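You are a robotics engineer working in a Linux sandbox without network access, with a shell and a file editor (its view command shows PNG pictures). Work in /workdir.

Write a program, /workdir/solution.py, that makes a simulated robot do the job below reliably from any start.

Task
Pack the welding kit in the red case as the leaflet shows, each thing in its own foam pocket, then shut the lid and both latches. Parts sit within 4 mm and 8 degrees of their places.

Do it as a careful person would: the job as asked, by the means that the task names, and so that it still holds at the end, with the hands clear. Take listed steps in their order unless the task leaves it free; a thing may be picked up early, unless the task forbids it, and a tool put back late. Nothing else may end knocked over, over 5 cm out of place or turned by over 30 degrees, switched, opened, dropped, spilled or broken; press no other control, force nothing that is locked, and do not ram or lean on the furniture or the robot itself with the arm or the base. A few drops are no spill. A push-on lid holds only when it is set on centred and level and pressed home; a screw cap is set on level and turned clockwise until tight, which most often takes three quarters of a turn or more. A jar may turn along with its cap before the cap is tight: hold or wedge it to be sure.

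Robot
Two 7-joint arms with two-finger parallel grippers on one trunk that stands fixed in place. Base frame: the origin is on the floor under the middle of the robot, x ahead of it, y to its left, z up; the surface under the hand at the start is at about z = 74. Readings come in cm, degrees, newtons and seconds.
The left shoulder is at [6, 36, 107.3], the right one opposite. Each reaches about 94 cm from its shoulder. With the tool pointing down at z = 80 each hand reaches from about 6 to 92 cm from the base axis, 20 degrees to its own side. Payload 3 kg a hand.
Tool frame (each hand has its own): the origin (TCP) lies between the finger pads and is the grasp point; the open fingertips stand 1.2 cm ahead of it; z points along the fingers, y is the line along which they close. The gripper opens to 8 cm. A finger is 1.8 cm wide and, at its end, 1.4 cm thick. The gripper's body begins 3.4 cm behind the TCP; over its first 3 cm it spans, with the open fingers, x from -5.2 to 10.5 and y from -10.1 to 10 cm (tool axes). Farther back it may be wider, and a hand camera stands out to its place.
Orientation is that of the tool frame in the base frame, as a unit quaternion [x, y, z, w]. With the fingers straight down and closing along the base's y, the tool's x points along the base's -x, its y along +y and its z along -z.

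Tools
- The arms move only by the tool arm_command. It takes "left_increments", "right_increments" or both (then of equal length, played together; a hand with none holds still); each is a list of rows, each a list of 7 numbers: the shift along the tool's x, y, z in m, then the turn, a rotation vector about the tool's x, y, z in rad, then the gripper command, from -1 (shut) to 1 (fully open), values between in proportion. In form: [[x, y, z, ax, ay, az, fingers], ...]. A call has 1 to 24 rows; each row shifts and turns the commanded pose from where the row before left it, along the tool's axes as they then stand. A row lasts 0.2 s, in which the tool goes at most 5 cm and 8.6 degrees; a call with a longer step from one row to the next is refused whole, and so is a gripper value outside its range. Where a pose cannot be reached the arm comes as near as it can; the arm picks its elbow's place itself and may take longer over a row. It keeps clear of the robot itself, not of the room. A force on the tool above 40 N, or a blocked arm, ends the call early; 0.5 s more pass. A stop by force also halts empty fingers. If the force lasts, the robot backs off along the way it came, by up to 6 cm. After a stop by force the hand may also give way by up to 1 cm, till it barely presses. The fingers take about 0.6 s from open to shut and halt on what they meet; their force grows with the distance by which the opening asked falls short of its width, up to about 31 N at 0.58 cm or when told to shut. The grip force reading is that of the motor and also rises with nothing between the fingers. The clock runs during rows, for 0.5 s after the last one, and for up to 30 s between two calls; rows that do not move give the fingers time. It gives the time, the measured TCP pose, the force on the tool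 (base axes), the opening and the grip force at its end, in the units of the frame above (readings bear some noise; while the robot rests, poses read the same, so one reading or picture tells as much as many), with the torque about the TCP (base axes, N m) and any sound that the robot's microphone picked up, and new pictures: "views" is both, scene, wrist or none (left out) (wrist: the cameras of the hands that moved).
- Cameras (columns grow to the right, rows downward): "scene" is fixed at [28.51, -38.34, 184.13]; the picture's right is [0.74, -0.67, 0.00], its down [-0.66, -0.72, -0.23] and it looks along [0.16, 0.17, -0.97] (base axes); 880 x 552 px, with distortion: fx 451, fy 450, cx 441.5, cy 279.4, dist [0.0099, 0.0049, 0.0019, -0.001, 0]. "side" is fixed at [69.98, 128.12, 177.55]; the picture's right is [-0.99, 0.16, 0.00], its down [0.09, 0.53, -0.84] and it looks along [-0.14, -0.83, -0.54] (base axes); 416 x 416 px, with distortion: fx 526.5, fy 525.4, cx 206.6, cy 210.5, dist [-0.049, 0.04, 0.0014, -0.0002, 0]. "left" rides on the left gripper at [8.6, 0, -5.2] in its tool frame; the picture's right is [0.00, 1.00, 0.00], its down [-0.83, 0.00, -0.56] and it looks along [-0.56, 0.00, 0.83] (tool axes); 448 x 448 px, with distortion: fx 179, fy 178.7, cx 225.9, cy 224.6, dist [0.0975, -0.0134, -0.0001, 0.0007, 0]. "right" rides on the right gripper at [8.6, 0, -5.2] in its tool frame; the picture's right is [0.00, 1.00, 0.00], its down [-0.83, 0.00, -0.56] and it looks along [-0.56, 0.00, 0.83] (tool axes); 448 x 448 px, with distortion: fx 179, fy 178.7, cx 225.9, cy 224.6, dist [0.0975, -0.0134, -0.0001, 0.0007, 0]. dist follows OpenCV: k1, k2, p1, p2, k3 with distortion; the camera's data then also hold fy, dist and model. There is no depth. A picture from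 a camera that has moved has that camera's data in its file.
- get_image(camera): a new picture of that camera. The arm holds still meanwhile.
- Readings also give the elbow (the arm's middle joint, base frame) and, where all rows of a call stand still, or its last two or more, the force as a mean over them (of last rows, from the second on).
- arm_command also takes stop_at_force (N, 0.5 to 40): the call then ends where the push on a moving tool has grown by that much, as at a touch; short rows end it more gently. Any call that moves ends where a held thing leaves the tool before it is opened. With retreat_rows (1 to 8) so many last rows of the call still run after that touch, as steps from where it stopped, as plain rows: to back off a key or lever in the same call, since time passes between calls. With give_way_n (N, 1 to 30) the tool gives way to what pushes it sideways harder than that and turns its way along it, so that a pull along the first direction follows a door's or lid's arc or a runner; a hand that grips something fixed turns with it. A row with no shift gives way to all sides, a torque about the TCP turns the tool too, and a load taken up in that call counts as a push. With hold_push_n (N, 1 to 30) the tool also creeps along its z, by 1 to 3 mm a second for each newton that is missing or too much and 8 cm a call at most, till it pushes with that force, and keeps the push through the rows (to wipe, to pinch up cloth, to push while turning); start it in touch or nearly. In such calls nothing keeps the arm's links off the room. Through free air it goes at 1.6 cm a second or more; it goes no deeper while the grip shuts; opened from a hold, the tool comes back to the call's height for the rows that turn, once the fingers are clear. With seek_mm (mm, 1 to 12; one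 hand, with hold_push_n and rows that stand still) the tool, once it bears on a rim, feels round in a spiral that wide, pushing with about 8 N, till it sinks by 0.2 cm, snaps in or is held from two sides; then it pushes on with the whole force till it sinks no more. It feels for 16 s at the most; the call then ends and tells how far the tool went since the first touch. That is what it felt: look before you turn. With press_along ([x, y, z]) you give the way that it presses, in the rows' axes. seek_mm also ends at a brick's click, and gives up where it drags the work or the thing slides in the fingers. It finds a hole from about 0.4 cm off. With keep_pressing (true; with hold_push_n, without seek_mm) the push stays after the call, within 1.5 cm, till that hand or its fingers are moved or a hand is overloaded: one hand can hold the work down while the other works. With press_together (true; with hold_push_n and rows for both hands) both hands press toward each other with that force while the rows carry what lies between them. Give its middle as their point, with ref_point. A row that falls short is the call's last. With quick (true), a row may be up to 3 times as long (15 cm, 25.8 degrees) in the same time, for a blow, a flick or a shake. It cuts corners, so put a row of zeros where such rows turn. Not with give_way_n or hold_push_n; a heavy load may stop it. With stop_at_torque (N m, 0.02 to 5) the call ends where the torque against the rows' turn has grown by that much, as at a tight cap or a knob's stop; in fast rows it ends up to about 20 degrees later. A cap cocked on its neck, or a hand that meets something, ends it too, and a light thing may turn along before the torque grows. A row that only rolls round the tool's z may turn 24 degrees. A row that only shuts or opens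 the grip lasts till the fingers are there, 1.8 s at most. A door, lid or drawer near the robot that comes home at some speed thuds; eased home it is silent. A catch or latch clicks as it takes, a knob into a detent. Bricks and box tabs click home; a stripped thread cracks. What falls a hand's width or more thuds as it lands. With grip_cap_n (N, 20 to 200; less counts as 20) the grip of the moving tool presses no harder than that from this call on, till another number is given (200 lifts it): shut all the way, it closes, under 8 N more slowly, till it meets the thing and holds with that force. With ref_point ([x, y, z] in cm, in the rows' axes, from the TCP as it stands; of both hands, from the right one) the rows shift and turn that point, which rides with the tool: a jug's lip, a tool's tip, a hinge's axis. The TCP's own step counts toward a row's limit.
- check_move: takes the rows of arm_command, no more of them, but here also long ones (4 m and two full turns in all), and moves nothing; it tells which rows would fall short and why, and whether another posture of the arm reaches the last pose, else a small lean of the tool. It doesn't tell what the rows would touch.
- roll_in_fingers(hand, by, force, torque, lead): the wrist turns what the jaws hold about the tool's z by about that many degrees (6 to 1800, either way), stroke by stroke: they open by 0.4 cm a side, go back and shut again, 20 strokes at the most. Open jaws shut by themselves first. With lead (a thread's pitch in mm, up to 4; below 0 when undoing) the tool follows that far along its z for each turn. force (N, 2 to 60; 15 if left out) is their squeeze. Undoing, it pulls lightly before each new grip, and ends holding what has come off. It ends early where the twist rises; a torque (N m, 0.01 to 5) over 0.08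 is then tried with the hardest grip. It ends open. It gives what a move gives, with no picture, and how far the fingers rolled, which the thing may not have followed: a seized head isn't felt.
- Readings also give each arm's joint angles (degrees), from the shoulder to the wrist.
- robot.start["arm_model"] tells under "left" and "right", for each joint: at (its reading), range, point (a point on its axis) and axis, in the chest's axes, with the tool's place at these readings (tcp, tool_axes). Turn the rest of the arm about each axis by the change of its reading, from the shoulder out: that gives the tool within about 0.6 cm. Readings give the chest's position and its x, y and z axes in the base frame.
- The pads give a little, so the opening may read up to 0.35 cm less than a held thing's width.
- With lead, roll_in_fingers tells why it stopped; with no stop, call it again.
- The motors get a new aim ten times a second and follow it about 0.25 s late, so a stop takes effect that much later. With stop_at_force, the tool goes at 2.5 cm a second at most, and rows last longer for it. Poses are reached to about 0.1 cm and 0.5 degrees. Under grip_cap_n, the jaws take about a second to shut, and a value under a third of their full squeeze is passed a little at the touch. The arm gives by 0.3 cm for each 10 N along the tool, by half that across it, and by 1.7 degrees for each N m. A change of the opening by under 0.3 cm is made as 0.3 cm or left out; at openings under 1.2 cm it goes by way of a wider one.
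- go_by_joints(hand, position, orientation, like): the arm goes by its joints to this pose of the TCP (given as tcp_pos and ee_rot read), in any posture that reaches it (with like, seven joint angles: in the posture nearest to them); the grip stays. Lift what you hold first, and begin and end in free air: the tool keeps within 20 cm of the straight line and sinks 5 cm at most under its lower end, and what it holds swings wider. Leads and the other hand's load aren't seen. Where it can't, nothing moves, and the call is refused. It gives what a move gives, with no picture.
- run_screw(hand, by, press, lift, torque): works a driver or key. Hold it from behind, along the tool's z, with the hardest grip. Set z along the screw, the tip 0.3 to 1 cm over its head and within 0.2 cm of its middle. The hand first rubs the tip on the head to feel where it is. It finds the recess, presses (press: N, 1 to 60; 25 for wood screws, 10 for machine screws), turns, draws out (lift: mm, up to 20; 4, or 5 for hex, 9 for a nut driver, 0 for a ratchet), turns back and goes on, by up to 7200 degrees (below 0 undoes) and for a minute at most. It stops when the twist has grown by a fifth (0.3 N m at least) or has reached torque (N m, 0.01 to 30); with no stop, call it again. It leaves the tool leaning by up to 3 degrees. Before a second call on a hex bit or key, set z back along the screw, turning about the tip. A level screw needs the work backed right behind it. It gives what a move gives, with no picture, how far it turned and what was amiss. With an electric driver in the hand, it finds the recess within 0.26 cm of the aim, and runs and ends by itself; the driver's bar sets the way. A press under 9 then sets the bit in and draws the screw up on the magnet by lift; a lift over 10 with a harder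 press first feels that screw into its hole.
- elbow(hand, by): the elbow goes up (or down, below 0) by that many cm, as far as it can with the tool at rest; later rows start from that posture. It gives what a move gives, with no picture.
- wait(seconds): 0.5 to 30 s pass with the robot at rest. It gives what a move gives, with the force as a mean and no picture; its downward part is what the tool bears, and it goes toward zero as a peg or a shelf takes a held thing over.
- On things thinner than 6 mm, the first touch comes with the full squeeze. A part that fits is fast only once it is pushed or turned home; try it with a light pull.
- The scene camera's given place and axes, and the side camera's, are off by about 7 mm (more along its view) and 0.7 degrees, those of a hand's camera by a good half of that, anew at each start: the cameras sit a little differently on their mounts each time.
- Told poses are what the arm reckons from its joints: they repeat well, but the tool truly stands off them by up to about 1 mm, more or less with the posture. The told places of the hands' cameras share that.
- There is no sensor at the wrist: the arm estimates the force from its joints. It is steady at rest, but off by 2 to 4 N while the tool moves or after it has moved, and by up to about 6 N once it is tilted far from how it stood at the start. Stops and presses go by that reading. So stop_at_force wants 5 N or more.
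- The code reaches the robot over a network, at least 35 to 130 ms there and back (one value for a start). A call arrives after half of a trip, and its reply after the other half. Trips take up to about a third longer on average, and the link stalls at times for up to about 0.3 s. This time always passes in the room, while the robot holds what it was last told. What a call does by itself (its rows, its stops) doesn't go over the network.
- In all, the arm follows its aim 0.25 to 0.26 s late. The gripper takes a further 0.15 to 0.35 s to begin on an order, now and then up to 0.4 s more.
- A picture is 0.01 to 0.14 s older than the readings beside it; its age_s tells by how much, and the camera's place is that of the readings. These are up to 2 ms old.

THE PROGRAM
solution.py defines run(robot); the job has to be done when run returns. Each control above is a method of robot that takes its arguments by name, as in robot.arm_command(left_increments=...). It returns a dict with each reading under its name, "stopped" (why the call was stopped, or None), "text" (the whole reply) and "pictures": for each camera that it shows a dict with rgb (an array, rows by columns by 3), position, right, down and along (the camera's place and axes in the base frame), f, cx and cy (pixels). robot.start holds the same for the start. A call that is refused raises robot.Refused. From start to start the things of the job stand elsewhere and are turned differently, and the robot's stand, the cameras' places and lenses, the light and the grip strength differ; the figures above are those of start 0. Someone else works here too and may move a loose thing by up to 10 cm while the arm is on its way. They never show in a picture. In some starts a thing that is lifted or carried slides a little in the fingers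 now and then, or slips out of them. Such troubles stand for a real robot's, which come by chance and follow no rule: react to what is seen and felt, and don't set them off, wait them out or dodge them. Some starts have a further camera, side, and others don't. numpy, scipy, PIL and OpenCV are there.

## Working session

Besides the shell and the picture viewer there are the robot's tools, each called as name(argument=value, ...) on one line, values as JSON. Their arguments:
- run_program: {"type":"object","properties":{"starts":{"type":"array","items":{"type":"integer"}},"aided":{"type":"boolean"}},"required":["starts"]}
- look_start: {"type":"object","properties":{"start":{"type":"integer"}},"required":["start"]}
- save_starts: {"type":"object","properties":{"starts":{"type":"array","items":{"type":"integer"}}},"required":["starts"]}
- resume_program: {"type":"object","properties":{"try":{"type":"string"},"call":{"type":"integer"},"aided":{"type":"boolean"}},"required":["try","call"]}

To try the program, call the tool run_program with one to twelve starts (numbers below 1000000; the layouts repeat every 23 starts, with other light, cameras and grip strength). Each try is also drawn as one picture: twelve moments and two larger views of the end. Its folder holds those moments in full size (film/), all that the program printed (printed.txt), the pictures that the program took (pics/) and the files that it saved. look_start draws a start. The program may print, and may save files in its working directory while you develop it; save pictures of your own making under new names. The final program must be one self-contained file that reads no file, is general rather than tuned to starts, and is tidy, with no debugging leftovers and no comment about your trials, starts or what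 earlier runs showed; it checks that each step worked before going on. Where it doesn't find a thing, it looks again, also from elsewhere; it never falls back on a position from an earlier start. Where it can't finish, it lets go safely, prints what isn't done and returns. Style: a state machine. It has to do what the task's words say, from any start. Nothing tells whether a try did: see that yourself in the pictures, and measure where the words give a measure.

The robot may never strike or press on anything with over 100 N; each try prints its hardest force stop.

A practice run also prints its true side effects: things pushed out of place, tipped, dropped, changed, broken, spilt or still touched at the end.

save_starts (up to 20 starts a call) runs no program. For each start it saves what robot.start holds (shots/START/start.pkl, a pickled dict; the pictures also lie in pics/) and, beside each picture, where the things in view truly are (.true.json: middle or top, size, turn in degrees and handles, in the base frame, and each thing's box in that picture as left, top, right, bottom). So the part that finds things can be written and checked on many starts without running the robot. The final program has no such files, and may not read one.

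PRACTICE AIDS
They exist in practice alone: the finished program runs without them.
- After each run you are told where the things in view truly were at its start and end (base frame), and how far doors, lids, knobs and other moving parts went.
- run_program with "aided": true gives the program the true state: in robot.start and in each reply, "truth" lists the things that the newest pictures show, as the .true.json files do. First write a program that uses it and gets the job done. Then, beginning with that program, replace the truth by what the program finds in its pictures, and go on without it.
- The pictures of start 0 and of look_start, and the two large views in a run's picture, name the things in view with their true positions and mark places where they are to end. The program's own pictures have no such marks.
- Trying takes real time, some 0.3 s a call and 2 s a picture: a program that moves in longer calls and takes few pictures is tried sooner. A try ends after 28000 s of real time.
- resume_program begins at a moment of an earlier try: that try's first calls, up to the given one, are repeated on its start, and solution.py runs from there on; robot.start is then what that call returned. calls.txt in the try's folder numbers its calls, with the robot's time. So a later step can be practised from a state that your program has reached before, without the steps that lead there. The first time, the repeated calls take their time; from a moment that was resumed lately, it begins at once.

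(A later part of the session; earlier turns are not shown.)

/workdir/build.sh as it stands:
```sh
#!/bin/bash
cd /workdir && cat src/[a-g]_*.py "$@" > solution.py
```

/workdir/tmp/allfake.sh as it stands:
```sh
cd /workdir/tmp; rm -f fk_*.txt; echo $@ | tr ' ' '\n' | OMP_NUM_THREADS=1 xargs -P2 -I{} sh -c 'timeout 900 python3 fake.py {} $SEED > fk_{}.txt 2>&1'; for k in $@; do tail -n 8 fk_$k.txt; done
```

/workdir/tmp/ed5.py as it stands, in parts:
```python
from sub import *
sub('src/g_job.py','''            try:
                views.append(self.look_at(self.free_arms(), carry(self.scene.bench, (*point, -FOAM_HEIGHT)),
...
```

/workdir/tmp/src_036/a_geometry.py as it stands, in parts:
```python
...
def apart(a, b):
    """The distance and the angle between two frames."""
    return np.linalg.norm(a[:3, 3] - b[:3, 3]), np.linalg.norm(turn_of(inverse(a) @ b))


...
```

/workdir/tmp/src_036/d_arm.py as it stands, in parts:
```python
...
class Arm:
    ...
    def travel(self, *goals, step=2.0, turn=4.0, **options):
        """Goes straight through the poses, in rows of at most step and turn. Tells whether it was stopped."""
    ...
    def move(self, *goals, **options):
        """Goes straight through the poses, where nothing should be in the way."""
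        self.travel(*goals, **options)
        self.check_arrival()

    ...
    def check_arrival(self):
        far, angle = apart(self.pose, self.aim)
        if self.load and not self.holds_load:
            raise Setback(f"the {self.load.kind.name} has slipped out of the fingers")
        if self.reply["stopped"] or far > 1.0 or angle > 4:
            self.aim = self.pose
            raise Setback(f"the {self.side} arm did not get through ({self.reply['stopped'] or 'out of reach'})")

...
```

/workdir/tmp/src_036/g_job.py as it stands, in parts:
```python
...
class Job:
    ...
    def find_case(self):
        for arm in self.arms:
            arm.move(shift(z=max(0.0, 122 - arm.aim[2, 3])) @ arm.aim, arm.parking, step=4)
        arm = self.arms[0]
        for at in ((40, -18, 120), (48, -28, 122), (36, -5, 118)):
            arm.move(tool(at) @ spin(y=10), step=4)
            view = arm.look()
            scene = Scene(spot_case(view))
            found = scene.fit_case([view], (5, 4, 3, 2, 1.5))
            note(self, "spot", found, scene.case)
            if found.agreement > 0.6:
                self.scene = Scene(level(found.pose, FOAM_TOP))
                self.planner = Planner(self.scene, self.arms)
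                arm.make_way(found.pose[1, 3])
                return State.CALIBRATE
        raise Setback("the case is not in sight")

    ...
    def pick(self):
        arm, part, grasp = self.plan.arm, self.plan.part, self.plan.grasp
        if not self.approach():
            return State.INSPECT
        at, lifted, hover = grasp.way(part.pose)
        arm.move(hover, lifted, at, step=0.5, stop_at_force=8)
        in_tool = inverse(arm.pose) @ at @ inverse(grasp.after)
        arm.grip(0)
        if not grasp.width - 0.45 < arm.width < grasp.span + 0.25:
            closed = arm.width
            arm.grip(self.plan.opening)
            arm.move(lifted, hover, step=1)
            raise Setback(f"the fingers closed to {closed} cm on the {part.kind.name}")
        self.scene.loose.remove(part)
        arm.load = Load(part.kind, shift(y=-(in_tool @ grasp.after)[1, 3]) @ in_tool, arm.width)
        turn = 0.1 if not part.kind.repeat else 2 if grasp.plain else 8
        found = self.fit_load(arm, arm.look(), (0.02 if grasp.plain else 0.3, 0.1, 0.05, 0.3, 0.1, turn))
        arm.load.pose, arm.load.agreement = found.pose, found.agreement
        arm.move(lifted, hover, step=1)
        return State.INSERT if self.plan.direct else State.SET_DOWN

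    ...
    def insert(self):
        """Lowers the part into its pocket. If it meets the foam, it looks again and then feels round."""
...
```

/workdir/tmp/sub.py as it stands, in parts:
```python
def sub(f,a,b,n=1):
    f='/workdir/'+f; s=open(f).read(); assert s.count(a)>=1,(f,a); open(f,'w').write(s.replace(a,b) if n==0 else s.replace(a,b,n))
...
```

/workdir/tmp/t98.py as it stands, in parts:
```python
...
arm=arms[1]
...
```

```bash
cd /workdir; python - <<'E'
import sys; sys.path.insert(0,'tmp')
from sub import sub
sub('src/g_job.py','''            if found.agreement > 0.6:
                break
        if found.agreement < 0.45:''','''            if found.agreement > 0.6 and kind is part.kind and not part.elusive:
                break
        if found.agreement < 0.45:''')
sub('src/g_job.py','''        arm.move(hover, lifted, at, step=0.5, stop_at_force=8)
        in_tool''','''        if not arm.travel(hover, lifted, at, step=0.5, stop_at_force=8) or apart(arm.pose, at)[0] > 0.3:
            arm.check_arrival()
        in_tool''')
E
cat src/e_scene.py; ./build.sh dev/debug.py; time bash allfake.sh 20 8 2>&1 | tail -12 || (cd tmp; bash allfake.sh 20 8 | tail)
```

```text
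# ---------------------------------------------------------------------------- what is known

def has_fallen(pose):
    """Whether a part in this frame does anything but stand on the bench."""
    return bool(pose[2, 2] < 0.999 or pose[2, 3] > BENCH_HEIGHT + 0.3)


@dataclass(eq=False)
class Part:
    """A thing that lies loose, and the views in which it was last seen from near by.

    It is staged if a hand left it there, and elusive if it did not show from where the fingers hover over it.
    """
    kind: Kind
    pose: np.ndarray
    views: tuple = ()
    staged: bool = False
    elusive: bool = False

    @property
    def solids(self):
        return moved(self.pose, self.kind.solids)

    @property
    def middle(self):
        return carry(self.pose, self.kind.middle)

    @property
    def fallen(self):
        return has_fallen(self.pose)

    def resembles(self, other):
        far, angle = apart(self.pose, other.pose)
        return self.kind is other.kind and far < 0.6 and (angle < 10 or not self.kind.repeat)


class Scene:
    """The case with its lid, the furniture round it, and the things that are loose or packed."""

    def __init__(self, case):
        self.case = self.bench = case
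        self.lid = LID_OPEN
        self.folds = dict.fromkeys(LATCHES, 0.0)
        self.loose = []
        self.packed = {}
        self.mistakes = []

    def fixtures(self, lid=None, flaps=LATCHES):
        lid = moved(lid_frame(self.lid if lid is None else lid),
                    LID + [FLAP.moved(flap_frame(latch, self.folds[latch])) for latch in flaps])
        return moved(self.bench, [BENCH] + FURNITURE) + moved(self.case, [FOAM] + TRAY + lid)

    def things(self, without=None):
        """The loose and the packed things, leaving out one part or pocket."""
        packed = [moved(self.case @ pose, pocket.kind.solids) for pocket, pose in self.packed.items() if pocket is not without]
        return sum([part.solids for part in self.loose if part is not without] + packed, [])

    def behind_lid(self, part):
        x, y, _ = carry(inverse(self.case), part.pose[:3, 3])
        return bool(x > 12 and abs(y) < 16)

    def on_bench(self, pose, margin=2.6):
        x, y, _ = carry(inverse(self.bench), pose[:3, 3])
        return -21.6 + margin < x < 47.6 - margin and y > -45.7 + margin

    def hazard(self, points):
        """How bad it would be if a part fell from each of these points."""
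        x, y, z = np.moveaxis(carry(inverse(self.bench), points), -1, 0)
        below = points * (1, 1, 0) + (0, 0, BENCH_HEIGHT + 1.5)
        return (4 * (distance(moved(self.case, [FOAM]), below) < 2) + 20 * ((x < -19) | (y < -43)) + 0.5 * np.maximum(z - 5, 0)
                + 2 * sum(distance(part.solids, below) < 2.5 for part in self.loose))

    def empty_pockets(self):
        return [pocket for pocket in POCKETS if pocket not in self.packed]

    def missing(self, kind):
        """How many parts of a kind are neither packed nor found."""
        wanted = sum(pocket.kind is kind for pocket in self.empty_pockets()) if kind.pockets else 1
        return wanted - sum(part.kind is kind for part in self.loose)

    def forget(self, part):
        self.loose.remove(part)
        self.mistakes.append(part)

    def confirm(self, part, kind, pose, views):
        """Takes over what a near look has shown. Another part that was taken for this one is forgotten."""
        part.kind, part.pose, part.views = kind, pose, views
        if self.missing(kind) < 0:
            others = [other for other in self.loose if other.kind is kind and other is not part]
            self.loose.remove(others[0] if others else part)

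    def fit_case(self, views, reaches, arm=None, solids=()):
        """Fits the case's frame to the mouths of the empty pockets, and with it the mount of an arm's camera."""
        mouths = joined([pocket.edges for pocket in self.empty_pockets()])
        doubt = (1, 1, 0.003, 0.02, 0.02, 2) if arm else (1, 1, 0.08, 0.08, 0.08, 2)
        return fit(views, lambda eye: mouths, level(self.case, FOAM_TOP), doubt, reaches,
                   moved(self.case, TRAY) + list(solids) + self.things(), arm=arm)

    def fit_full_case(self, views, reaches, solids=()):
        """Fits the case's frame to the parts that are packed."""
        def edges(eye):
            return joined([carry_edges(pose, pocket.kind.edges(carry(inverse(pose), eye)))
                           for pocket, pose in self.packed.items()])

        return fit(views, edges, level(self.case, FOAM_TOP), (1, 1, 0.003, 0.02, 0.02, 2), reaches,
                   moved(self.case, TRAY + [SUNK_FOAM]) + list(solids))

    def follow_case(self, view, solids=()):
        """Fits the case's frame anew, near where it was or else where its rim shows. Gives the fit if it is good."""
        known = self.case
        ways = [(self.fit_case, 0.6)] * bool(self.empty_pockets()) + [(self.fit_full_case, 0.45)] * bool(self.packed)
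        for moved_far in (False, True):
            self.case = spot_case(view) if moved_far else known
            for (way, bar), reaches in itertools.product(ways, ((3, 2, 1.5, 1.5), (9, 6, 4, 3, 2, 1.5))):
                found = way([view], reaches, solids=solids)
                if found.agreement > bar + 0.1 * moved_far and found.count > 35:
                    self.case = found.pose
                    return found
        self.case = known
        return None

    def shows_lid_shut(self, view):
        points = plane_points(self.case, np.arange(-9, 10), np.arange(-16, 17), 4.8)
        return redness(view.sample(view.project(points)))[view.sees(points)].mean() > 0.5

    def fit_packed(self, views, pocket):
        return fit(views, pocket.kind.edges, self.case @ self.packed[pocket], (0.05, 0.05, 0.3, 2, 2, 1), (5, 3, 2, 1.5),
                   self.things(pocket) + moved(self.case, TRAY + [SUNK_FOAM]))

    def identify(self, views, part):
        """A part's kind, which is changed only if another one clearly fits better, and its best fit."""
        poses = [part.pose @ spin(z=turn) for turn in ((0, 90, 180, 270) if part.kind is TAPE else (0,))]
        if part.kind is MARKER:
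            other_way, cap = part.pose @ shift(y=-3.2) @ spin(z=180), np.linspace((0, 2.3, 1.2), (0, 4.5, 1.2), 6)
            solids = self.fixtures()[1:] + self.things(part)
            if views[-1].light(carry(other_way, cap), solids) < 0.8 * views[-1].light(carry(part.pose, cap), solids):
                poses = [other_way]
        fits = []
        for search, reaches in ((0.8, (6, 4, 2.5, 1.5)), (0, (2, 1.5)), (2, (3, 2, 1.5))):
            if not any(found.agreement > 0.68 for _, found in fits):
                fits += [(kind, self.fit_part(views, Part(kind, pose), reaches, part, search))
                         for kind in (DIES if part.kind in DIES else [part.kind]) for pose in poses]
        kind, found = max(fits, key=lambda item: item[1].agreement + 0.05 * (item[0] is part.kind))
        return kind if found.agreement > 0.6 else part.kind, found

    def fit_part(self, views, part, reaches, without=None, search=0.0):
        """Fits a part that stands on the bench, after a search that far round its supposed place."""
        kind, pose = part.kind, part.pose
        doubt = (0.5, 0.5, 0.05 if len(views) > 1 else 0.01, 0.05, 0.05, 8 if kind.repeat else 0.01)
        views = [view for view in views if np.linalg.norm(view.eye - pose[:3, 3]) < 30 + kind.radius]
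        solids = self.fixtures()[1:] + self.things(without or part)
        if search:
            pose, score = max((slide(views, kind.edges, spun, search, solids)
                               for spun in [turned(pose, (0, 0, yaw)) for yaw in ((0, -7, 7) if kind.repeat else (0,))]),
                              key=lambda result: result[1])
            if score < 0.12:
                return Fit(pose)
        return fit(views, kind.edges, pose, doubt, (12, 9, *reaches) if kind is WELDER else reaches, solids)

    def supports(self):
        """What a part may have fallen on. The foam is left low, as a part may have sunk into a pocket."""
        return [solid for solid in self.fixtures() if solid.colour != "foam"] + self.things() + moved(self.case, [POCKET_FLOOR])

    def fit_tumbled(self, views, kind, pose, doubt=(0.4, 0.4, 0.4, 8, 8, 8)):
        """Fits a part that may lie in any way."""
        solids = [solid for solid in self.supports()[1:] if solid.distance(pose[:3, 3]) < 12]
        centred = fit(views, lambda eye: carry_edges(shift(*-kind.middle), kind.edges(eye + kind.middle, True)),
                      pose @ shift(*kind.middle), doubt, np.geomspace(min(1.5 * kind.size, 9), 1.5, 4), solids)
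        return replace(centred, pose=centred.pose @ shift(*-kind.middle))

    def find_tumbled(self, views, kind, place, reach):
        """The fits of a part that lies in any way, about so near to a place."""
        solids, tried, fits = self.supports(), [], []
        for pose in EdgeGrid(views, kind, place, reach).guesses(solids):
            near = [other for other in tried if np.linalg.norm((other - pose) @ (*kind.middle, 1)) < 1.2]
            angles = [apart(other, pose)[1] if kind.repeat else np.linalg.norm(turn_between(other[:3, 2], pose[:3, 2]))
                      for other in near]
            if len(near) < 36 / reach and min(angles, default=180) > 13 and distance(solids, carry(pose, kind.shell)).min() > -0.8:
                tried.append(pose)
                fits.append(self.fit_tumbled(views, kind, pose))
            if len(tried) > 5 * reach + 10:
                break
        return [found for found in fits if -0.4 < distance(solids, carry(found.pose, kind.shell)).min() < 1.8
                and distance(moved(self.case, KEEPERS), carry(found.pose, kind.middle)) > 0.9]

    def suspects(self, views, kind, place):
        """The likeliest fits of a part that has fallen at a place, then those farther round it."""
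        def off(found):
            return np.hypot(*(carry(found.pose, kind.middle) - place)[:2])

        for tiles in ([(0, 0, 0)], [*12 * circle(4), *17 * circle(8)[1::2]]):
            fits = [found for tile in tiles for found in self.find_tumbled(views, kind, place + tile, 6)]
            fits = sorted((found for found in fits if found.agreement > 0.35), key=lambda found: found.merit(0.2 + 0.012 * off(found)))
            for _ in range(3):
                if fits:
                    yield fits[-1]
                    fits = [found for found in fits if np.linalg.norm((found.pose - fits[-1].pose) @ (*kind.middle, 1)) > 2]

    def settle(self, views, kind, pose):
        """The frame of a fallen part, set right onto the bench if it rests there alone."""
        if kind is MARKER:
            pose = pose @ frame(kind.middle, (0, bearing(pose[2, [2, 0]]), 0)) @ shift(*-kind.middle)
        rest = kind.settled(pose)
        alone = distance(self.supports()[1:], carry(rest, kind.shell)).min() > 0.2
        if abs((rest - pose)[2] @ (*kind.middle, 1)) > 0.4 or apart(rest, pose)[1] > (30 if alone else 5):
            return pose
        return self.fit_tumbled(views, kind, rest, (0.4, 0.4, 0.003, 0.02, 0.02, 8)).pose

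    def take_in(self, part):
        """Takes note of a part that was traced. It may happen to sit in an empty pocket as it should."""
        for pocket in self.empty_pockets():
            local, period = inverse(self.case @ pocket.pose) @ part.pose, part.kind.repeat or 1
            seat = spin(z=period * round(heading(local) / period))
            if pocket.kind is part.kind and apart(local, seat)[0] < 0.3 and apart(local, seat)[1] < 5:
                self.packed[pocket] = pocket.pose @ seat
                return
        self.loose.append(part if part.fallen else replace(part, views=(), staged=False))

    def detect(self, views):
        """Looks in the views for the things that are missing, the plainest first."""
        solids = moved(self.bench, FURNITURE) + moved(self.case, TRAY + moved(lid_frame(self.lid), LID))
        tops = {}
        for group in ([WELDER], [BLOCK], [TAPE], [FOOT], [KEY], [MARKER], [COUPLER], DIES, [BOLT]):
            wanted, finds = sum(self.missing(kind) for kind in group), []
            if not wanted or not views:
                continue
            focus = group[0].focus
            top = tops[focus] = tops.get(focus) or TopView(views, self.bench, focus, solids)
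            low = top.points[top.seen] * (1, 1, 0) + (0, 0, BENCH_HEIGHT + 1.5)
            free = top.seen.copy()
            free[top.seen] = distance(moved(self.case, [FOAM]) + self.things(), low) > 0.8
            for kind in group:
                for pose in top.guesses(kind, free, 3 + wanted * (3 if kind is BOLT else 1)):
                    found = self.fit_part(views, Part(kind, pose), (4, 3, 2, 1.5), search=1.8)
                    finds.append((found.agreement * found.count / (found.count + 20), Part(kind, found.pose)))
            settled = []
            for score, part in sorted(finds, key=lambda find: -find[0]):
                mistaken = any(part.resembles(other) for other in self.mistakes)
                taken = any(apart(part.pose, other.pose)[0] < part.kind.radius for other in settled)
                room = part.kind.skin.clearance(self.fixtures()[1:], part.pose[None], 1)[0]
                fits_there = room > (0.3 if part.kind is BOLT else -0.25) and self.on_bench(part.pose, 0.3)
                if score > 0.4 and fits_there and not mistaken and not taken:
                    settled.append(part)
                    if self.missing(part.kind) > 0:
                        self.loose.append(part)
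bash: allfake.sh: No such file or directory
real	0m0.005s
user	0m0.001s
sys	0m0.007s
```

```bash
cd /workdir/tmp; time bash allfake.sh 20 8 2>&1 | tail -12; cd ..; ./build.sh dev/debug.py; rm -rf tmp/src_037; cp -r src tmp/src_037
```

```text
L20 t1395 cpu79 swings201 lid3 set5 The kit is packed, the lid shut and both latches closed.
      !! out of reach right [ -33.    3.    0.  173.   79.   31. -114.]
      !! out of reach right [ -31.    5.    1.  171.   81.   31. -114.]
L8 t1095 cpu60 swings155 lid2 set2 The kit is packed, the lid shut and both latches closed.
real	1m20.888s
user	2m16.926s
sys	0m2.821s
```

run_program(starts=[162,163,164,165,166,169,171,172,177,179,182,183], aided=true)

```text
start 162: the program ran to its end; ended at 1370 s after 696 calls; force stops 0; side effects: none; picture: runs/037_start162/film.png
truly, at the start (base frame, cm): finished welder with tied flex middle [51.2, -54.1, 76.9], turned -179.0 degrees; small cup die middle [39.2, 5.1, 75.5], turned -100.0 degrees; small nose die middle [45.3, 25.3, 75.7], turned -116.0 degrees; medium cup die middle [80.5, -8.3, 75.6], turned 89.0 degrees; medium nose die middle [39.4, -11.1, 75.8], turned 161.0 degrees; large cup die middle [54.5, 22.0, 75.7], turned -88.0 degrees; large nose die middle [38.3, -22.7, 75.9], turned 95.0 degrees; die bolt middle [53.4, 4.9, 75.6], turned -126.0 degrees; die bolt middle [45.6, 14.8, 75.6], turned -59.0 degrees; die bolt middle [63.6, 13.9, 75.6], turned 100.0 degrees; white trial coupler middle [39.5, 14.8, 75.7], turned 151.0 degrees; white trial coupler middle [48.2, 8.6, 75.7], turned -121.0 degrees; blue stand foot middle [65.3, 25.1, 75.1], turned -167.0 degrees; blue stand foot middle [82.8, -27.9, 75.1], turned 106.0 degrees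; yellow tape measure middle [46.0, -43.1, 75.3], turned -81.0 degrees; pipe marker middle [60.8, -42.9, 74.7], turned -101.0 degrees
truly, at the end (base frame, cm): finished welder with tied flex middle [62.0, -15.7, 77.5], turned -90.0 degrees; small cup die middle [53.2, -3.4, 76.1], turned -160.0 degrees; small nose die middle [47.8, -3.3, 76.3], turned -116.0 degrees; medium cup die middle [53.2, -8.6, 76.2], turned 29.0 degrees; medium nose die middle [47.8, -8.6, 76.4], turned 161.0 degrees; large cup die middle [53.2, -14.7, 76.3], turned -118.0 degrees; large nose die middle [47.8, -14.7, 76.5], turned 95.0 degrees; die bolt middle [58.6, -31.9, 76.2], turned -126.0 degrees; die bolt middle [58.7, -36.3, 76.2], turned 31.0 degrees; die bolt middle [58.7, -34.1, 76.2], turned 39.0 degrees; white trial coupler middle [59.4, -6.9, 76.3], turned 61.0 degrees; white trial coupler middle [59.4, -3.1, 76.3], turned 148.0 degrees; blue stand foot middle [54.4, -27.4, 76.3], turned 90.0 degrees; yellow tape measure middle [64.1, -34.0, 76.3], turned -91.0 degrees; pipe marker middle [50.7, -20.1, 76.2], turned -90.0 degrees; orange die key middle [51.1, -30.2, 76.2], turned -91.0 degrees

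start 163: the program ran to its end; ended at 1645 s after 859 calls; force stops 0; side effects: none; picture: runs/037_start163/film.png
truly, at the start (base frame, cm): finished welder with tied flex middle [55.2, -55.6, 76.9], turned 179.0 degrees; small cup die middle [38.2, -18.2, 75.5], turned 31.0 degrees; small nose die middle [75.1, 14.7, 75.7], turned -23.0 degrees; medium cup die middle [37.9, 2.4, 75.6], turned -168.0 degrees; medium nose die middle [60.5, 9.0, 75.8], turned 83.0 degrees; large cup die middle [71.5, 4.9, 75.7], turned -94.0 degrees; large nose die middle [38.1, -6.8, 75.9], turned -48.0 degrees; die bolt middle [45.5, 31.6, 75.6], turned -35.0 degrees; die bolt middle [69.8, 25.3, 75.6], turned 35.0 degrees; die bolt middle [63.5, 3.9, 75.6], turned 122.0 degrees; white trial coupler middle [62.7, 20.6, 75.7], turned -71.0 degrees; white trial coupler middle [55.1, 18.1, 75.7], turned 62.0 degrees; blue stand foot middle [46.1, 10.5, 75.1], turned -60.0 degrees; yellow tape measure middle [42.0, -44.8, 75.3], turned -60.0 degrees; pipe marker middle [61.3, -45.8, 74.7], turned -70.0 degrees; orange die key middle [78.7, -41.1, 74.8], turned 104.0 degrees
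truly, at the end (base frame, cm): finished welder with tied flex middle [62.0, -15.7, 77.5], turned -90.0 degrees; small cup die middle [53.3, -3.3, 76.1], turned -22.0 degrees; small nose die middle [47.9, -3.3, 76.3], turned -23.0 degrees; medium cup die middle [53.3, -8.6, 76.2], turned -167.0 degrees; medium nose die middle [47.8, -8.7, 76.4], turned 83.0 degrees; large cup die middle [53.2, -14.7, 76.3], turned -47.0 degrees; large nose die middle [47.8, -14.8, 76.5], turned -48.0 degrees; die bolt middle [58.6, -36.2, 76.2], turned 55.0 degrees; die bolt middle [58.6, -31.8, 76.2], turned -55.0 degrees; die bolt middle [58.7, -34.0, 76.2], turned 81.0 degrees; white trial coupler middle [59.5, -3.1, 76.3], turned -161.0 degrees; white trial coupler middle [59.4, -6.8, 76.3], turned -13.0 degrees; blue stand foot middle [54.5, -27.4, 76.3], turned -90.0 degrees; yellow tape measure middle [64.1, -34.0, 76.3], turned -90.0 degrees; pipe marker middle [50.9, -20.0, 76.2], turned -90.0 degrees

start 164: the program ran to its end; ended at 1750 s after 894 calls; force stops 0; side effects: none; picture: runs/037_start164/film.png
truly, at the start (base frame, cm): finished welder with tied flex middle [52.7, -43.5, 76.9], turned 179.0 degrees; small cup die middle [46.9, 14.0, 75.5], turned 14.0 degrees; small nose die middle [66.7, 33.5, 75.7], turned 105.0 degrees; medium cup die middle [74.8, 11.7, 75.6], turned 4.0 degrees; medium nose die middle [42.6, 22.8, 75.8], turned 168.0 degrees; large cup die middle [53.3, 23.4, 75.7], turned -93.0 degrees; large nose die middle [38.7, -4.2, 75.9], turned 127.0 degrees; die bolt middle [48.0, 24.0, 75.6], turned -86.0 degrees; die bolt middle [64.1, 15.0, 75.6], turned 23.0 degrees; die bolt middle [49.8, 42.1, 75.6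], turned 146.0 degrees; white trial coupler middle [80.8, 17.1, 75.7], turned -172.0 degrees; white trial coupler middle [73.9, 24.9, 75.7], turned -43.0 degrees; blue stand foot middle [84.6, -3.8, 75.1], turned -74.0 degrees; blue stand foot middle [46.8, 35.2, 75.1], turned -163.0 degrees; yellow tape measure middle [84.0, -22.5, 75.3], turned -50.0 degrees; pipe marker middle [51.2, -34.5, 74.7], turned -96.0 degrees
truly, at the end (base frame, cm): finished welder with tied flex middle [62.1, -5.6, 77.5], turned -90.0 degrees; small cup die middle [53.4, 6.7, 76.1], turned 29.0 degrees; small nose die middle [48.0, 6.7, 76.3], turned 136.0 degrees; medium cup die middle [53.3, 1.5, 76.2], turned 124.0 degrees; medium nose die middle [48.0, 1.5, 76.4], turned 168.0 degrees; large cup die middle [53.4, -4.7, 76.3], turned -123.0 degrees; large nose die middle [48.0, -4.7, 76.5], turned 127.0 degrees; die bolt middle [58.8, -21.9, 76.2], turned -86.0 degrees; die bolt middle [58.8, -26.2, 76.2], turned -67.0 degrees; die bolt middle [58.9, -24.1, 76.2], turned -155.0 degrees; white trial coupler middle [59.5, 3.1, 76.3], turned 144.0 degrees; white trial coupler middle [59.6, 6.9, 76.3], turned 17.0 degrees; blue stand foot middle [54.7, -17.4, 76.3], turned 90.0 degrees; blue stand foot middle [47.8, -17.3, 76.3], turned 90.0 degrees; yellow tape measure middle [64.3, -24.0, 76.3], turned -89.0 degrees; pipe marker middle [51.0, -10.1, 76.2], turned -90.0 degrees

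start 165: the program ran to its end; ended at 1396 s after 703 calls; force stops 0; side effects: none; picture: runs/037_start165/film.png
truly, at the start (base frame, cm): finished welder with tied flex middle [52.6, -44.3, 76.9], turned -179.0 degrees; small cup die middle [39.1, 10.1, 75.5], turned -80.0 degrees; small nose die middle [54.8, 20.7, 75.7], turned 41.0 degrees; medium cup die middle [61.7, 27.5, 75.6], turned -86.0 degrees; medium nose die middle [39.1, 2.8, 75.8], turned -159.0 degrees; large cup die middle [46.6, 23.4, 75.7], turned -104.0 degrees; large nose die middle [55.4, 31.4, 75.9], turned -78.0 degrees; die bolt middle [38.7, 31.6, 75.6], turned -13.0 degrees; die bolt middle [59.3, 13.0, 75.6], turned -121.0 degrees; die bolt middle [42.7, 14.5, 75.6], turned 152.0 degrees; white trial coupler middle [39.3, 19.7, 75.7], turned 91.0 degrees; white trial coupler middle [47.4, 15.8, 75.7], turned -44.0 degrees; blue stand foot middle [68.1, 20.9, 75.1], turned -94.0 degrees; blue stand foot middle [79.2, 18.6, 75.1], turned -87.0 degrees; yellow tape measure middle [47.6, -33.2, 75.3], turned -88.0 degrees; pipe marker middle [86.9, -13.3, 74.7], turned 42.0 degrees
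truly, at the end (base frame, cm): finished welder with tied flex middle [62.0, -5.6, 77.5], turned -90.0 degrees; small cup die middle [53.3, 6.7, 76.1], turned -19.0 degrees; small nose die middle [47.9, 6.7, 76.3], turned 40.0 degrees; medium cup die middle [53.3, 1.4, 76.2], turned -116.0 degrees; medium nose die middle [47.8, 1.4, 76.4], turned -160.0 degrees; large cup die middle [53.3, -4.7, 76.3], turned -104.0 degrees; large nose die middle [47.9, -4.8, 76.5], turned -78.0 degrees; die bolt middle [58.7, -26.3, 76.2], turned -118.0 degrees; die bolt middle [58.7, -24.1, 76.2], turned -1.0 degrees; die bolt middle [58.7, -21.8, 76.2], turned 152.0 degrees; white trial coupler middle [59.4, 3.1, 76.3], turned 1.0 degrees; white trial coupler middle [59.6, 6.9, 76.3], turned -134.0 degrees; blue stand foot middle [47.7, -17.4, 76.3], turned 90.0 degrees; blue stand foot middle [54.5, -17.4, 76.3], turned 90.0 degrees; yellow tape measure middle [64.1, -24.0, 76.3], turned -91.0 degrees; pipe marker middle [51.0, -10.0, 76.2], turned -90.0 degrees

start 166: the program ran to its end; ended at 2377 s after 909 calls; force stops 0; side effects: none; picture: runs/037_start166/film.png
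truly, at the start (base frame, cm): finished welder with tied flex middle [42.9, -43.0, 76.9], turned 180.0 degrees; small cup die middle [28.3, 4.0, 75.5], turned -32.0 degrees; small nose die middle [35.2, 16.5, 75.7], turned -155.0 degrees; medium cup die middle [52.2, 24.0, 75.6], turned 24.0 degrees; medium nose die middle [53.9, 17.0, 75.8], turned 155.0 degrees; large cup die middle [39.7, 23.1, 75.7], turned -109.0 degrees; large nose die middle [68.6, 26.1, 75.9], turned 161.0 degrees; die bolt middle [30.6, 28.1, 75.6], turned -33.0 degrees; die bolt middle [36.9, 37.6, 75.6], turned -172.0 degrees; die bolt middle [30.5, 19.5, 75.6], turned 98.0 degrees; white trial coupler middle [61.8, 24.0, 75.7], turned 60.0 degrees; white trial coupler middle [42.5, 13.7, 75.7], turned -9.0 degrees; blue stand foot middle [65.9, 8.5, 75.1], turned -6.0 degrees; blue stand foot middle [49.2, 30.3, 75.1], turned -162.0 degrees; yellow tape measure middle [30.3, -33.3, 75.3], turned 71.0 degrees; pipe marker middle [73.0, -18.2, 74.7], turned -145.0 degrees
truly, at the end (base frame, cm): finished welder with tied flex middle [52.1, -5.7, 77.5], turned -90.0 degrees; small cup die middle [43.3, 6.8, 76.1], turned -125.0 degrees; small nose die middle [37.9, 6.7, 76.3], turned -154.0 degrees; medium cup die middle [43.3, 1.4, 76.2], turned 24.0 degrees; medium nose die middle [37.9, 1.4, 76.4], turned 155.0 degrees; large cup die middle [43.2, -4.7, 76.3], turned -109.0 degrees; large nose die middle [37.9, -4.7, 76.5], turned 161.0 degrees; die bolt middle [48.7, -24.1, 76.2], turned -138.0 degrees; die bolt middle [41.3, -41.8, 75.6], turned -136.0 degrees; die bolt middle [48.7, -21.9, 76.2], turned 99.0 degrees; white trial coupler middle [49.4, 6.8, 76.3], turned 121.0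 degrees; white trial coupler middle [49.4, 3.2, 76.3], turned -144.0 degrees; blue stand foot middle [60.5, 30.9, 75.1], turned -150.0 degrees; blue stand foot middle [49.2, 30.3, 75.1], turned -162.0 degrees; yellow tape measure middle [30.3, -33.3, 75.3], turned 71.0 degrees; pipe marker middle [46.6, 18.9, 74.7], turned -161.0 degrees

start 169: the program ran to its end; ended at 1418 s after 724 calls; force stops 0; side effects: none; picture: runs/037_start169/film.png
truly, at the start (base frame, cm): finished welder with tied flex middle [51.8, -55.3, 76.9], turned -178.0 degrees; small cup die middle [42.3, 25.8, 75.5], turned -58.0 degrees; small nose die middle [69.4, 14.1, 75.7], turned -49.0 degrees; medium cup die middle [73.6, 3.3, 75.6], turned 148.0 degrees; medium nose die middle [51.3, 26.0, 75.8], turned -63.0 degrees; large cup die middle [50.0, 6.7, 75.7], turned 155.0 degrees; large nose die middle [61.5, 21.5, 75.9], turned 141.0 degrees; die bolt middle [40.1, -14.6, 75.6], turned -79.0 degrees; die bolt middle [39.8, 9.9, 75.6], turned 19.0 degrees; die bolt middle [40.0, -10.4, 75.6], turned 42.0 degrees; white trial coupler middle [71.3, 21.8, 75.7], turned -149.0 degrees; white trial coupler middle [63.1, 14.6, 75.7], turned 78.0 degrees; blue stand foot middle [79.1, 11.1, 75.1], turned -143.0 degrees; blue stand foot middle [59.5, 5.5, 75.1], turned -153.0 degrees; yellow tape measure middle [43.1, -43.3, 75.3], turned -87.0 degrees; pipe marker middle [53.3, -43.6, 74.7], turned -65.0 degrees
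truly, at the end (base frame, cm): finished welder with tied flex middle [62.0, -15.6, 77.5], turned -90.0 degrees; small cup die middle [53.2, -3.3, 76.1], turned 2.0 degrees; small nose die middle [47.8, -3.2, 76.3], turned -49.0 degrees; medium cup die middle [53.3, -8.6, 76.2], turned 118.0 degrees; medium nose die middle [47.8, -8.6, 76.4], turned -63.0 degrees; large cup die middle [53.2, -14.7, 76.3], turned 125.0 degrees; large nose die middle [47.8, -14.7, 76.5], turned 141.0 degrees; die bolt middle [58.8, -31.9, 76.2], turned -78.0 degrees; die bolt middle [58.8, -34.1, 76.2], turned 78.0 degrees; die bolt middle [58.7, -36.3, 76.2], turned -48.0 degrees; white trial coupler middle [59.4, -3.1, 76.3], turned -119.0 degrees; white trial coupler middle [59.4, -6.8, 76.3], turned 2.0 degrees; blue stand foot middle [54.5, -27.4, 76.3], turned 90.0 degrees; blue stand foot middle [47.8, -27.4, 76.3], turned 90.0 degrees; yellow tape measure middle [64.1, -34.0, 76.3], turned -91.0 degrees; pipe marker middle [50.8, -20.0, 76.2], turned -90.0 degrees

start 171: the program ran to its end; ended at 1566 s after 785 calls; force stops 0; side effects: none; picture: runs/037_start171/film.png
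truly, at the start (base frame, cm): finished welder with tied flex middle [53.0, -39.5, 76.9], turned -161.0 degrees; small cup die middle [61.9, 16.6, 75.5], turned 166.0 degrees; small nose die middle [38.2, 11.3, 75.7], turned 155.0 degrees; medium cup die middle [42.6, 35.6, 75.6], turned -133.0 degrees; medium nose die middle [73.8, 9.4, 75.8], turned 26.0 degrees; large cup die middle [55.5, 21.7, 75.7], turned 79.0 degrees; large nose die middle [58.1, 29.2, 75.9], turned 138.0 degrees; die bolt middle [55.8, 15.8, 75.6], turned -58.0 degrees; die bolt middle [70.1, 20.8, 75.6], turned 36.0 degrees; die bolt middle [44.7, 41.0, 75.6], turned -173.0 degrees; white trial coupler middle [40.0, 28.8, 75.7], turned 13.0 degrees; white trial coupler middle [71.7, 32.2, 75.7], turned 149.0 degrees; blue stand foot middle [82.6, 6.1, 75.1], turned -28.0 degrees; blue stand foot middle [41.4, 22.1, 75.1], turned -14.0 degrees; yellow tape measure middle [77.6, -42.6, 75.3], turned 117.0 degrees; pipe marker middle [84.7, -25.4, 74.7], turned -125.0 degrees
truly, at the end (base frame, cm): finished welder with tied flex middle [62.1, -5.7, 77.5], turned -90.0 degrees; small cup die middle [53.3, 6.7, 76.1], turned 106.0 degrees; small nose die middle [48.0, 6.7, 76.3], turned 155.0 degrees; medium cup die middle [53.3, 1.4, 76.2], turned -163.0 degrees; medium nose die middle [47.9, 1.4, 76.4], turned 117.0 degrees; large cup die middle [53.4, -4.7, 76.3], turned 49.0 degrees; large nose die middle [47.9, -4.7, 76.5], turned 139.0 degrees; die bolt middle [58.8, -21.8, 76.2], turned -58.0 degrees; die bolt middle [58.9, -26.4, 76.2], turned -40.0 degrees; die bolt middle [58.8, -24.1, 76.2], turned 128.0 degrees; white trial coupler middle [59.5, 3.1, 76.3], turned -62.0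 degrees; white trial coupler middle [59.6, 6.8, 76.3], turned 179.0 degrees; blue stand foot middle [54.6, -17.4, 76.3], turned -90.0 degrees; blue stand foot middle [47.9, -17.4, 76.3], turned -90.0 degrees; yellow tape measure middle [64.3, -24.0, 76.3], turned -91.0 degrees; pipe marker middle [51.0, -10.1, 76.2], turned -90.0 degrees

start 172: the program ran to its end; ended at 1451 s after 722 calls; force stops 0; side effects: none; picture: runs/037_start172/film.png
truly, at the start (base frame, cm): finished welder with tied flex middle [56.1, -54.8, 76.9], turned 178.0 degrees; small cup die middle [39.3, 0.7, 75.5], turned 139.0 degrees; small nose die middle [39.9, -12.4, 75.7], turned -118.0 degrees; medium cup die middle [41.0, 7.4, 75.6], turned 180.0 degrees; medium nose die middle [50.6, 5.9, 75.8], turned 169.0 degrees; large cup die middle [69.1, 7.4, 75.7], turned -28.0 degrees; large nose die middle [70.3, 16.5, 75.9], turned -5.0 degrees; die bolt middle [39.5, 15.9, 75.6], turned -92.0 degrees; die bolt middle [61.2, 11.7, 75.6], turned -6.0 degrees; die bolt middle [36.5, 5.8, 75.6], turned 71.0 degrees; white trial coupler middle [58.1, 7.3, 75.7], turned 99.0 degrees; white trial coupler middle [78.4, 14.3, 75.7], turned -41.0 degrees; blue stand foot middle [80.2, -7.4, 75.1], turned 22.0 degrees; blue stand foot middle [57.3, 15.2, 75.1], turned 96.0 degrees; yellow tape measure middle [42.7, -43.8, 75.3], turned -79.0 degrees; pipe marker middle [63.3, -45.3, 74.7], turned -83.0 degrees
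truly, at the end (base frame, cm): finished welder with tied flex middle [62.1, -15.6, 77.5], turned -90.0 degrees; small cup die middle [53.4, -3.3, 76.1], turned -161.0 degrees; small nose die middle [48.0, -3.3, 76.3], turned -119.0 degrees; medium cup die middle [53.4, -8.6, 76.2], turned 150.0 degrees; medium nose die middle [47.9, -8.6, 76.4], turned 169.0 degrees; large cup die middle [53.3, -14.6, 76.3], turned -28.0 degrees; large nose die middle [47.9, -14.7, 76.5], turned -5.0 degrees; die bolt middle [58.9, -34.1, 76.2], turned -32.0 degrees; die bolt middle [58.8, -36.3, 76.2], turned 83.0 degrees; die bolt middle [58.8, -31.8, 76.2], turned 75.0 degrees; white trial coupler middle [59.5, -6.9, 76.3], turned 39.0 degrees; white trial coupler middle [59.6, -3.1, 76.3], turned 18.0 degrees; blue stand foot middle [54.6, -27.3, 76.3], turned 90.0 degrees; blue stand foot middle [47.8, -27.4, 76.3], turned 90.0 degrees; yellow tape measure middle [64.2, -34.0, 76.3], turned -91.0 degrees; pipe marker middle [51.0, -20.0, 76.2], turned -90.0 degrees

start 177: the program ran to its end; ended at 1662 s after 844 calls; force stops 0; side effects: none; picture: runs/037_start177/film.png
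truly, at the start (base frame, cm): finished welder with tied flex middle [48.7, -48.2, 76.9], turned 172.0 degrees; small cup die middle [33.2, -0.5, 75.5], turned 132.0 degrees; small nose die middle [41.3, 11.6, 75.7], turned -124.0 degrees; medium cup die middle [60.0, 9.4, 75.6], turned -60.0 degrees; medium nose die middle [33.0, -8.1, 75.8], turned 80.0 degrees; large cup die middle [55.4, 21.3, 75.7], turned 109.0 degrees; large nose die middle [49.4, 10.4, 75.9], turned 47.0 degrees; die bolt middle [41.2, 31.8, 75.6], turned -146.0 degrees; die bolt middle [63.0, 18.9, 75.6], turned -94.0 degrees; die bolt middle [69.5, 26.5, 75.6], turned -25.0 degrees; white trial coupler middle [36.0, 15.7, 75.7], turned -93.0 degrees; white trial coupler middle [60.2, 28.3, 75.7], turned -79.0 degrees; blue stand foot middle [79.1, 1.6, 75.1], turned 130.0 degrees; blue stand foot middle [73.5, 17.8, 75.1], turned 97.0 degrees; yellow tape measure middle [33.4, -30.7, 75.3], turned 167.0 degrees; orange die key middle [72.8, -48.1, 74.8], turned 125.0 degrees
truly, at the end (base frame, cm): finished welder with tied flex middle [57.1, -10.7, 77.5], turned -90.0 degrees; small cup die middle [48.2, 1.6, 76.1], turned 74.0 degrees; small nose die middle [42.8, 1.6, 76.3], turned -123.0 degrees; medium cup die middle [48.3, -3.7, 76.2], turned -59.0 degrees; medium nose die middle [42.9, -3.7, 76.4], turned 79.0 degrees; large cup die middle [48.3, -9.8, 76.3], turned 109.0 degrees; large nose die middle [42.9, -9.8, 76.5], turned 52.0 degrees; die bolt middle [53.8, -26.9, 76.2], turned -145.0 degrees; die bolt middle [53.8, -31.2, 76.2], turned 176.0 degrees; die bolt middle [53.9, -29.0, 76.2], turned -145.0 degrees; white trial coupler middle [54.4, -2.0, 76.3], turned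 177.0 degrees; white trial coupler middle [54.4, 1.8, 76.3], turned -123.0 degrees; blue stand foot middle [49.7, -22.4, 76.3], turned -90.0 degrees; blue stand foot middle [42.8, -22.6, 76.3], turned 90.0 degrees; yellow tape measure middle [59.2, -29.0, 76.3], turned -91.0 degrees; pipe marker middle [45.9, -15.2, 76.2], turned -90.0 degrees

start 179: the program ran to its end; ended at 1659 s after 806 calls; force stops 0; side effects: none; picture: runs/037_start179/film.png
truly, at the start (base frame, cm): finished welder with tied flex middle [48.2, -61.0, 76.9], turned 2.0 degrees; small cup die middle [67.7, 18.6, 75.5], turned 152.0 degrees; small nose die middle [32.6, -20.4, 75.7], turned -147.0 degrees; medium cup die middle [39.8, 1.4, 75.6], turned 173.0 degrees; medium nose die middle [33.0, -1.5, 75.8], turned -143.0 degrees; large cup die middle [48.6, 5.9, 75.7], turned -108.0 degrees; large nose die middle [65.9, 0.7, 75.9], turned 39.0 degrees; die bolt middle [46.1, 20.3, 75.6], turned -125.0 degrees; die bolt middle [72.1, -2.8, 75.6], turned 77.0 degrees; die bolt middle [58.4, 19.4, 75.6], turned -67.0 degrees; white trial coupler middle [60.9, 11.9, 75.7], turned 177.0 degrees; white trial coupler middle [51.2, 14.4, 75.7], turned -8.0 degrees; blue stand foot middle [38.2, 19.6, 75.1], turned 17.0 degrees; blue stand foot middle [77.7, 10.9, 75.1], turned 97.0 degrees; yellow tape measure middle [47.8, -49.9, 75.3], turned -118.0 degrees; pipe marker middle [70.0, -58.3, 74.7], turned 75.0 degrees
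truly, at the end (base frame, cm): finished welder with tied flex middle [57.1, -20.7, 77.5], turned -90.0 degrees; small cup die middle [48.3, -8.3, 76.1], turned 167.0 degrees; medium cup die middle [48.2, -13.6, 76.2], turned 170.0 degrees; medium nose die middle [43.0, -13.5, 76.4], turned -144.0 degrees; large cup die middle [48.3, -19.7, 76.3], turned -108.0 degrees; large nose die middle [42.9, -19.6, 76.5], turned -36.0 degrees; die bolt middle [53.7, -39.0, 76.2], turned 174.0 degrees; die bolt middle [53.8, -41.2, 76.2], turned -172.0 degrees; die bolt middle [53.7, -36.8, 76.2], turned -70.0 degrees; white trial coupler middle [54.4, -11.9, 76.3], turned 87.0 degrees; white trial coupler middle [54.5, -8.1, 76.3], turned -98.0 degrees; blue stand foot middle [42.7, -32.3, 76.3], turned -90.0 degrees; blue stand foot middle [49.6, -32.3, 76.3], turned 90.0 degrees; yellow tape measure middle [59.1, -39.0, 76.3], turned -91.0 degrees; pipe marker middle [46.0, -25.1, 76.2], turned -90.0 degrees; orange die key middle [46.1, -35.1, 76.2], turned -90.0 degrees

start 182: the program ran to its end; ended at 1359 s after 701 calls; force stops 0; side effects: none; picture: runs/037_start182/film.png
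truly, at the start (base frame, cm): finished welder with tied flex middle [56.5, -44.4, 76.9], turned -178.0 degrees; small cup die middle [48.8, 18.4, 75.5], turned 120.0 degrees; small nose die middle [40.0, 15.7, 75.7], turned 139.0 degrees; medium cup die middle [79.9, 15.0, 75.6], turned 174.0 degrees; medium nose die middle [55.2, 23.3, 75.8], turned 121.0 degrees; large cup die middle [69.3, 16.9, 75.7], turned 70.0 degrees; large nose die middle [55.3, 15.7, 75.9], turned 83.0 degrees; die bolt middle [43.0, 33.6, 75.6], turned 59.0 degrees; die bolt middle [40.1, 22.8, 75.6], turned 16.0 degrees; die bolt middle [39.6, 35.1, 75.6], turned 120.0 degrees; white trial coupler middle [61.9, 22.3, 75.7], turned -35.0 degrees; white trial coupler middle [60.0, 31.3, 75.7], turned -59.0 degrees; blue stand foot middle [68.3, 29.0, 75.1], turned -89.0 degrees; blue stand foot middle [81.0, 21.3, 75.1], turned 154.0 degrees; yellow tape measure middle [43.2, -33.8, 75.3], turned -85.0 degrees; pipe marker middle [54.3, -35.3, 74.7], turned -91.0 degrees
truly, at the end (base frame, cm): finished welder with tied flex middle [62.1, -5.6, 77.5], turned -89.0 degrees; small cup die middle [53.2, 6.8, 76.1], turned 60.0 degrees; small nose die middle [47.8, 6.8, 76.3], turned 139.0 degrees; medium cup die middle [53.2, 1.5, 76.2], turned 174.0 degrees; medium nose die middle [47.8, 1.5, 76.4], turned 121.0 degrees; large cup die middle [53.2, -4.7, 76.3], turned 70.0 degrees; large nose die middle [47.9, -4.6, 76.5], turned 83.0 degrees; die bolt middle [58.9, -26.3, 76.2], turned -31.0 degrees; die bolt middle [58.8, -24.1, 76.2], turned -44.0 degrees; die bolt middle [58.7, -21.9, 76.2], turned 119.0 degrees; white trial coupler middle [59.4, 7.1, 76.3], turned -125.0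 degrees; white trial coupler middle [59.4, 3.2, 76.3], turned -148.0 degrees; blue stand foot middle [47.7, -17.3, 76.3], turned -90.0 degrees; blue stand foot middle [54.5, -17.4, 76.3], turned 90.0 degrees; yellow tape measure middle [64.2, -24.0, 76.3], turned -92.0 degrees; pipe marker middle [51.0, -10.1, 76.2], turned -90.0 degrees

start 183: the program ran to its end; ended at 1490 s after 760 calls; force stops 0; side effects: none; picture: runs/037_start183/film.png
truly, at the start (base frame, cm): finished welder with tied flex middle [52.8, -54.9, 76.9], turned 180.0 degrees; small cup die middle [65.8, 23.3, 75.5], turned -150.0 degrees; small nose die middle [54.0, 23.7, 75.7], turned -148.0 degrees; medium cup die middle [83.7, 16.9, 75.6], turned -162.0 degrees; medium nose die middle [37.6, 24.5, 75.8], turned 31.0 degrees; large cup die middle [79.0, 2.9, 75.7], turned -156.0 degrees; large nose die middle [49.3, 7.3, 75.9], turned -29.0 degrees; die bolt middle [66.3, 18.8, 75.6], turned -101.0 degrees; die bolt middle [38.5, 1.7, 75.6], turned -38.0 degrees; die bolt middle [72.1, 5.9, 75.6], turned 96.0 degrees; white trial coupler middle [76.2, 17.7, 75.7], turned -174.0 degrees; white trial coupler middle [57.4, 9.1, 75.7], turned 163.0 degrees; blue stand foot middle [75.4, -8.3, 75.1], turned -24.0 degrees; blue stand foot middle [59.2, 16.8, 75.1], turned 159.0 degrees; yellow tape measure middle [39.5, -16.9, 75.3], turned -83.0 degrees; pipe marker middle [81.7, -27.3, 74.7], turned -123.0 degrees
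truly, at the end (base frame, cm): finished welder with tied flex middle [62.0, -15.8, 77.5], turned -90.0 degrees; small cup die middle [53.2, -3.4, 76.1], turned 105.0 degrees; small nose die middle [47.9, -3.4, 76.3], turned -148.0 degrees; medium cup die middle [53.2, -8.7, 76.2], turned -127.0 degrees; medium nose die middle [47.9, -8.6, 76.4], turned 31.0 degrees; large cup die middle [53.3, -14.8, 76.3], turned -140.0 degrees; large nose die middle [47.9, -14.7, 76.5], turned -30.0 degrees; die bolt middle [58.7, -34.1, 76.2], turned -161.0 degrees; die bolt middle [58.8, -31.9, 76.2], turned -37.0 degrees; die bolt middle [58.6, -36.4, 76.2], turned -143.0 degrees; white trial coupler middle [59.4, -3.2, 76.3], turned -114.0 degrees; white trial coupler middle [59.5, -7.0, 76.3], turned 88.0 degrees; blue stand foot middle [54.5, -27.4, 76.3], turned -90.0 degrees; blue stand foot middle [47.8, -27.5, 76.3], turned 90.0 degrees; yellow tape measure middle [64.1, -34.0, 76.3], turned -90.0 degrees; pipe marker middle [50.9, -20.2, 76.2], turned -90.0 degrees
```

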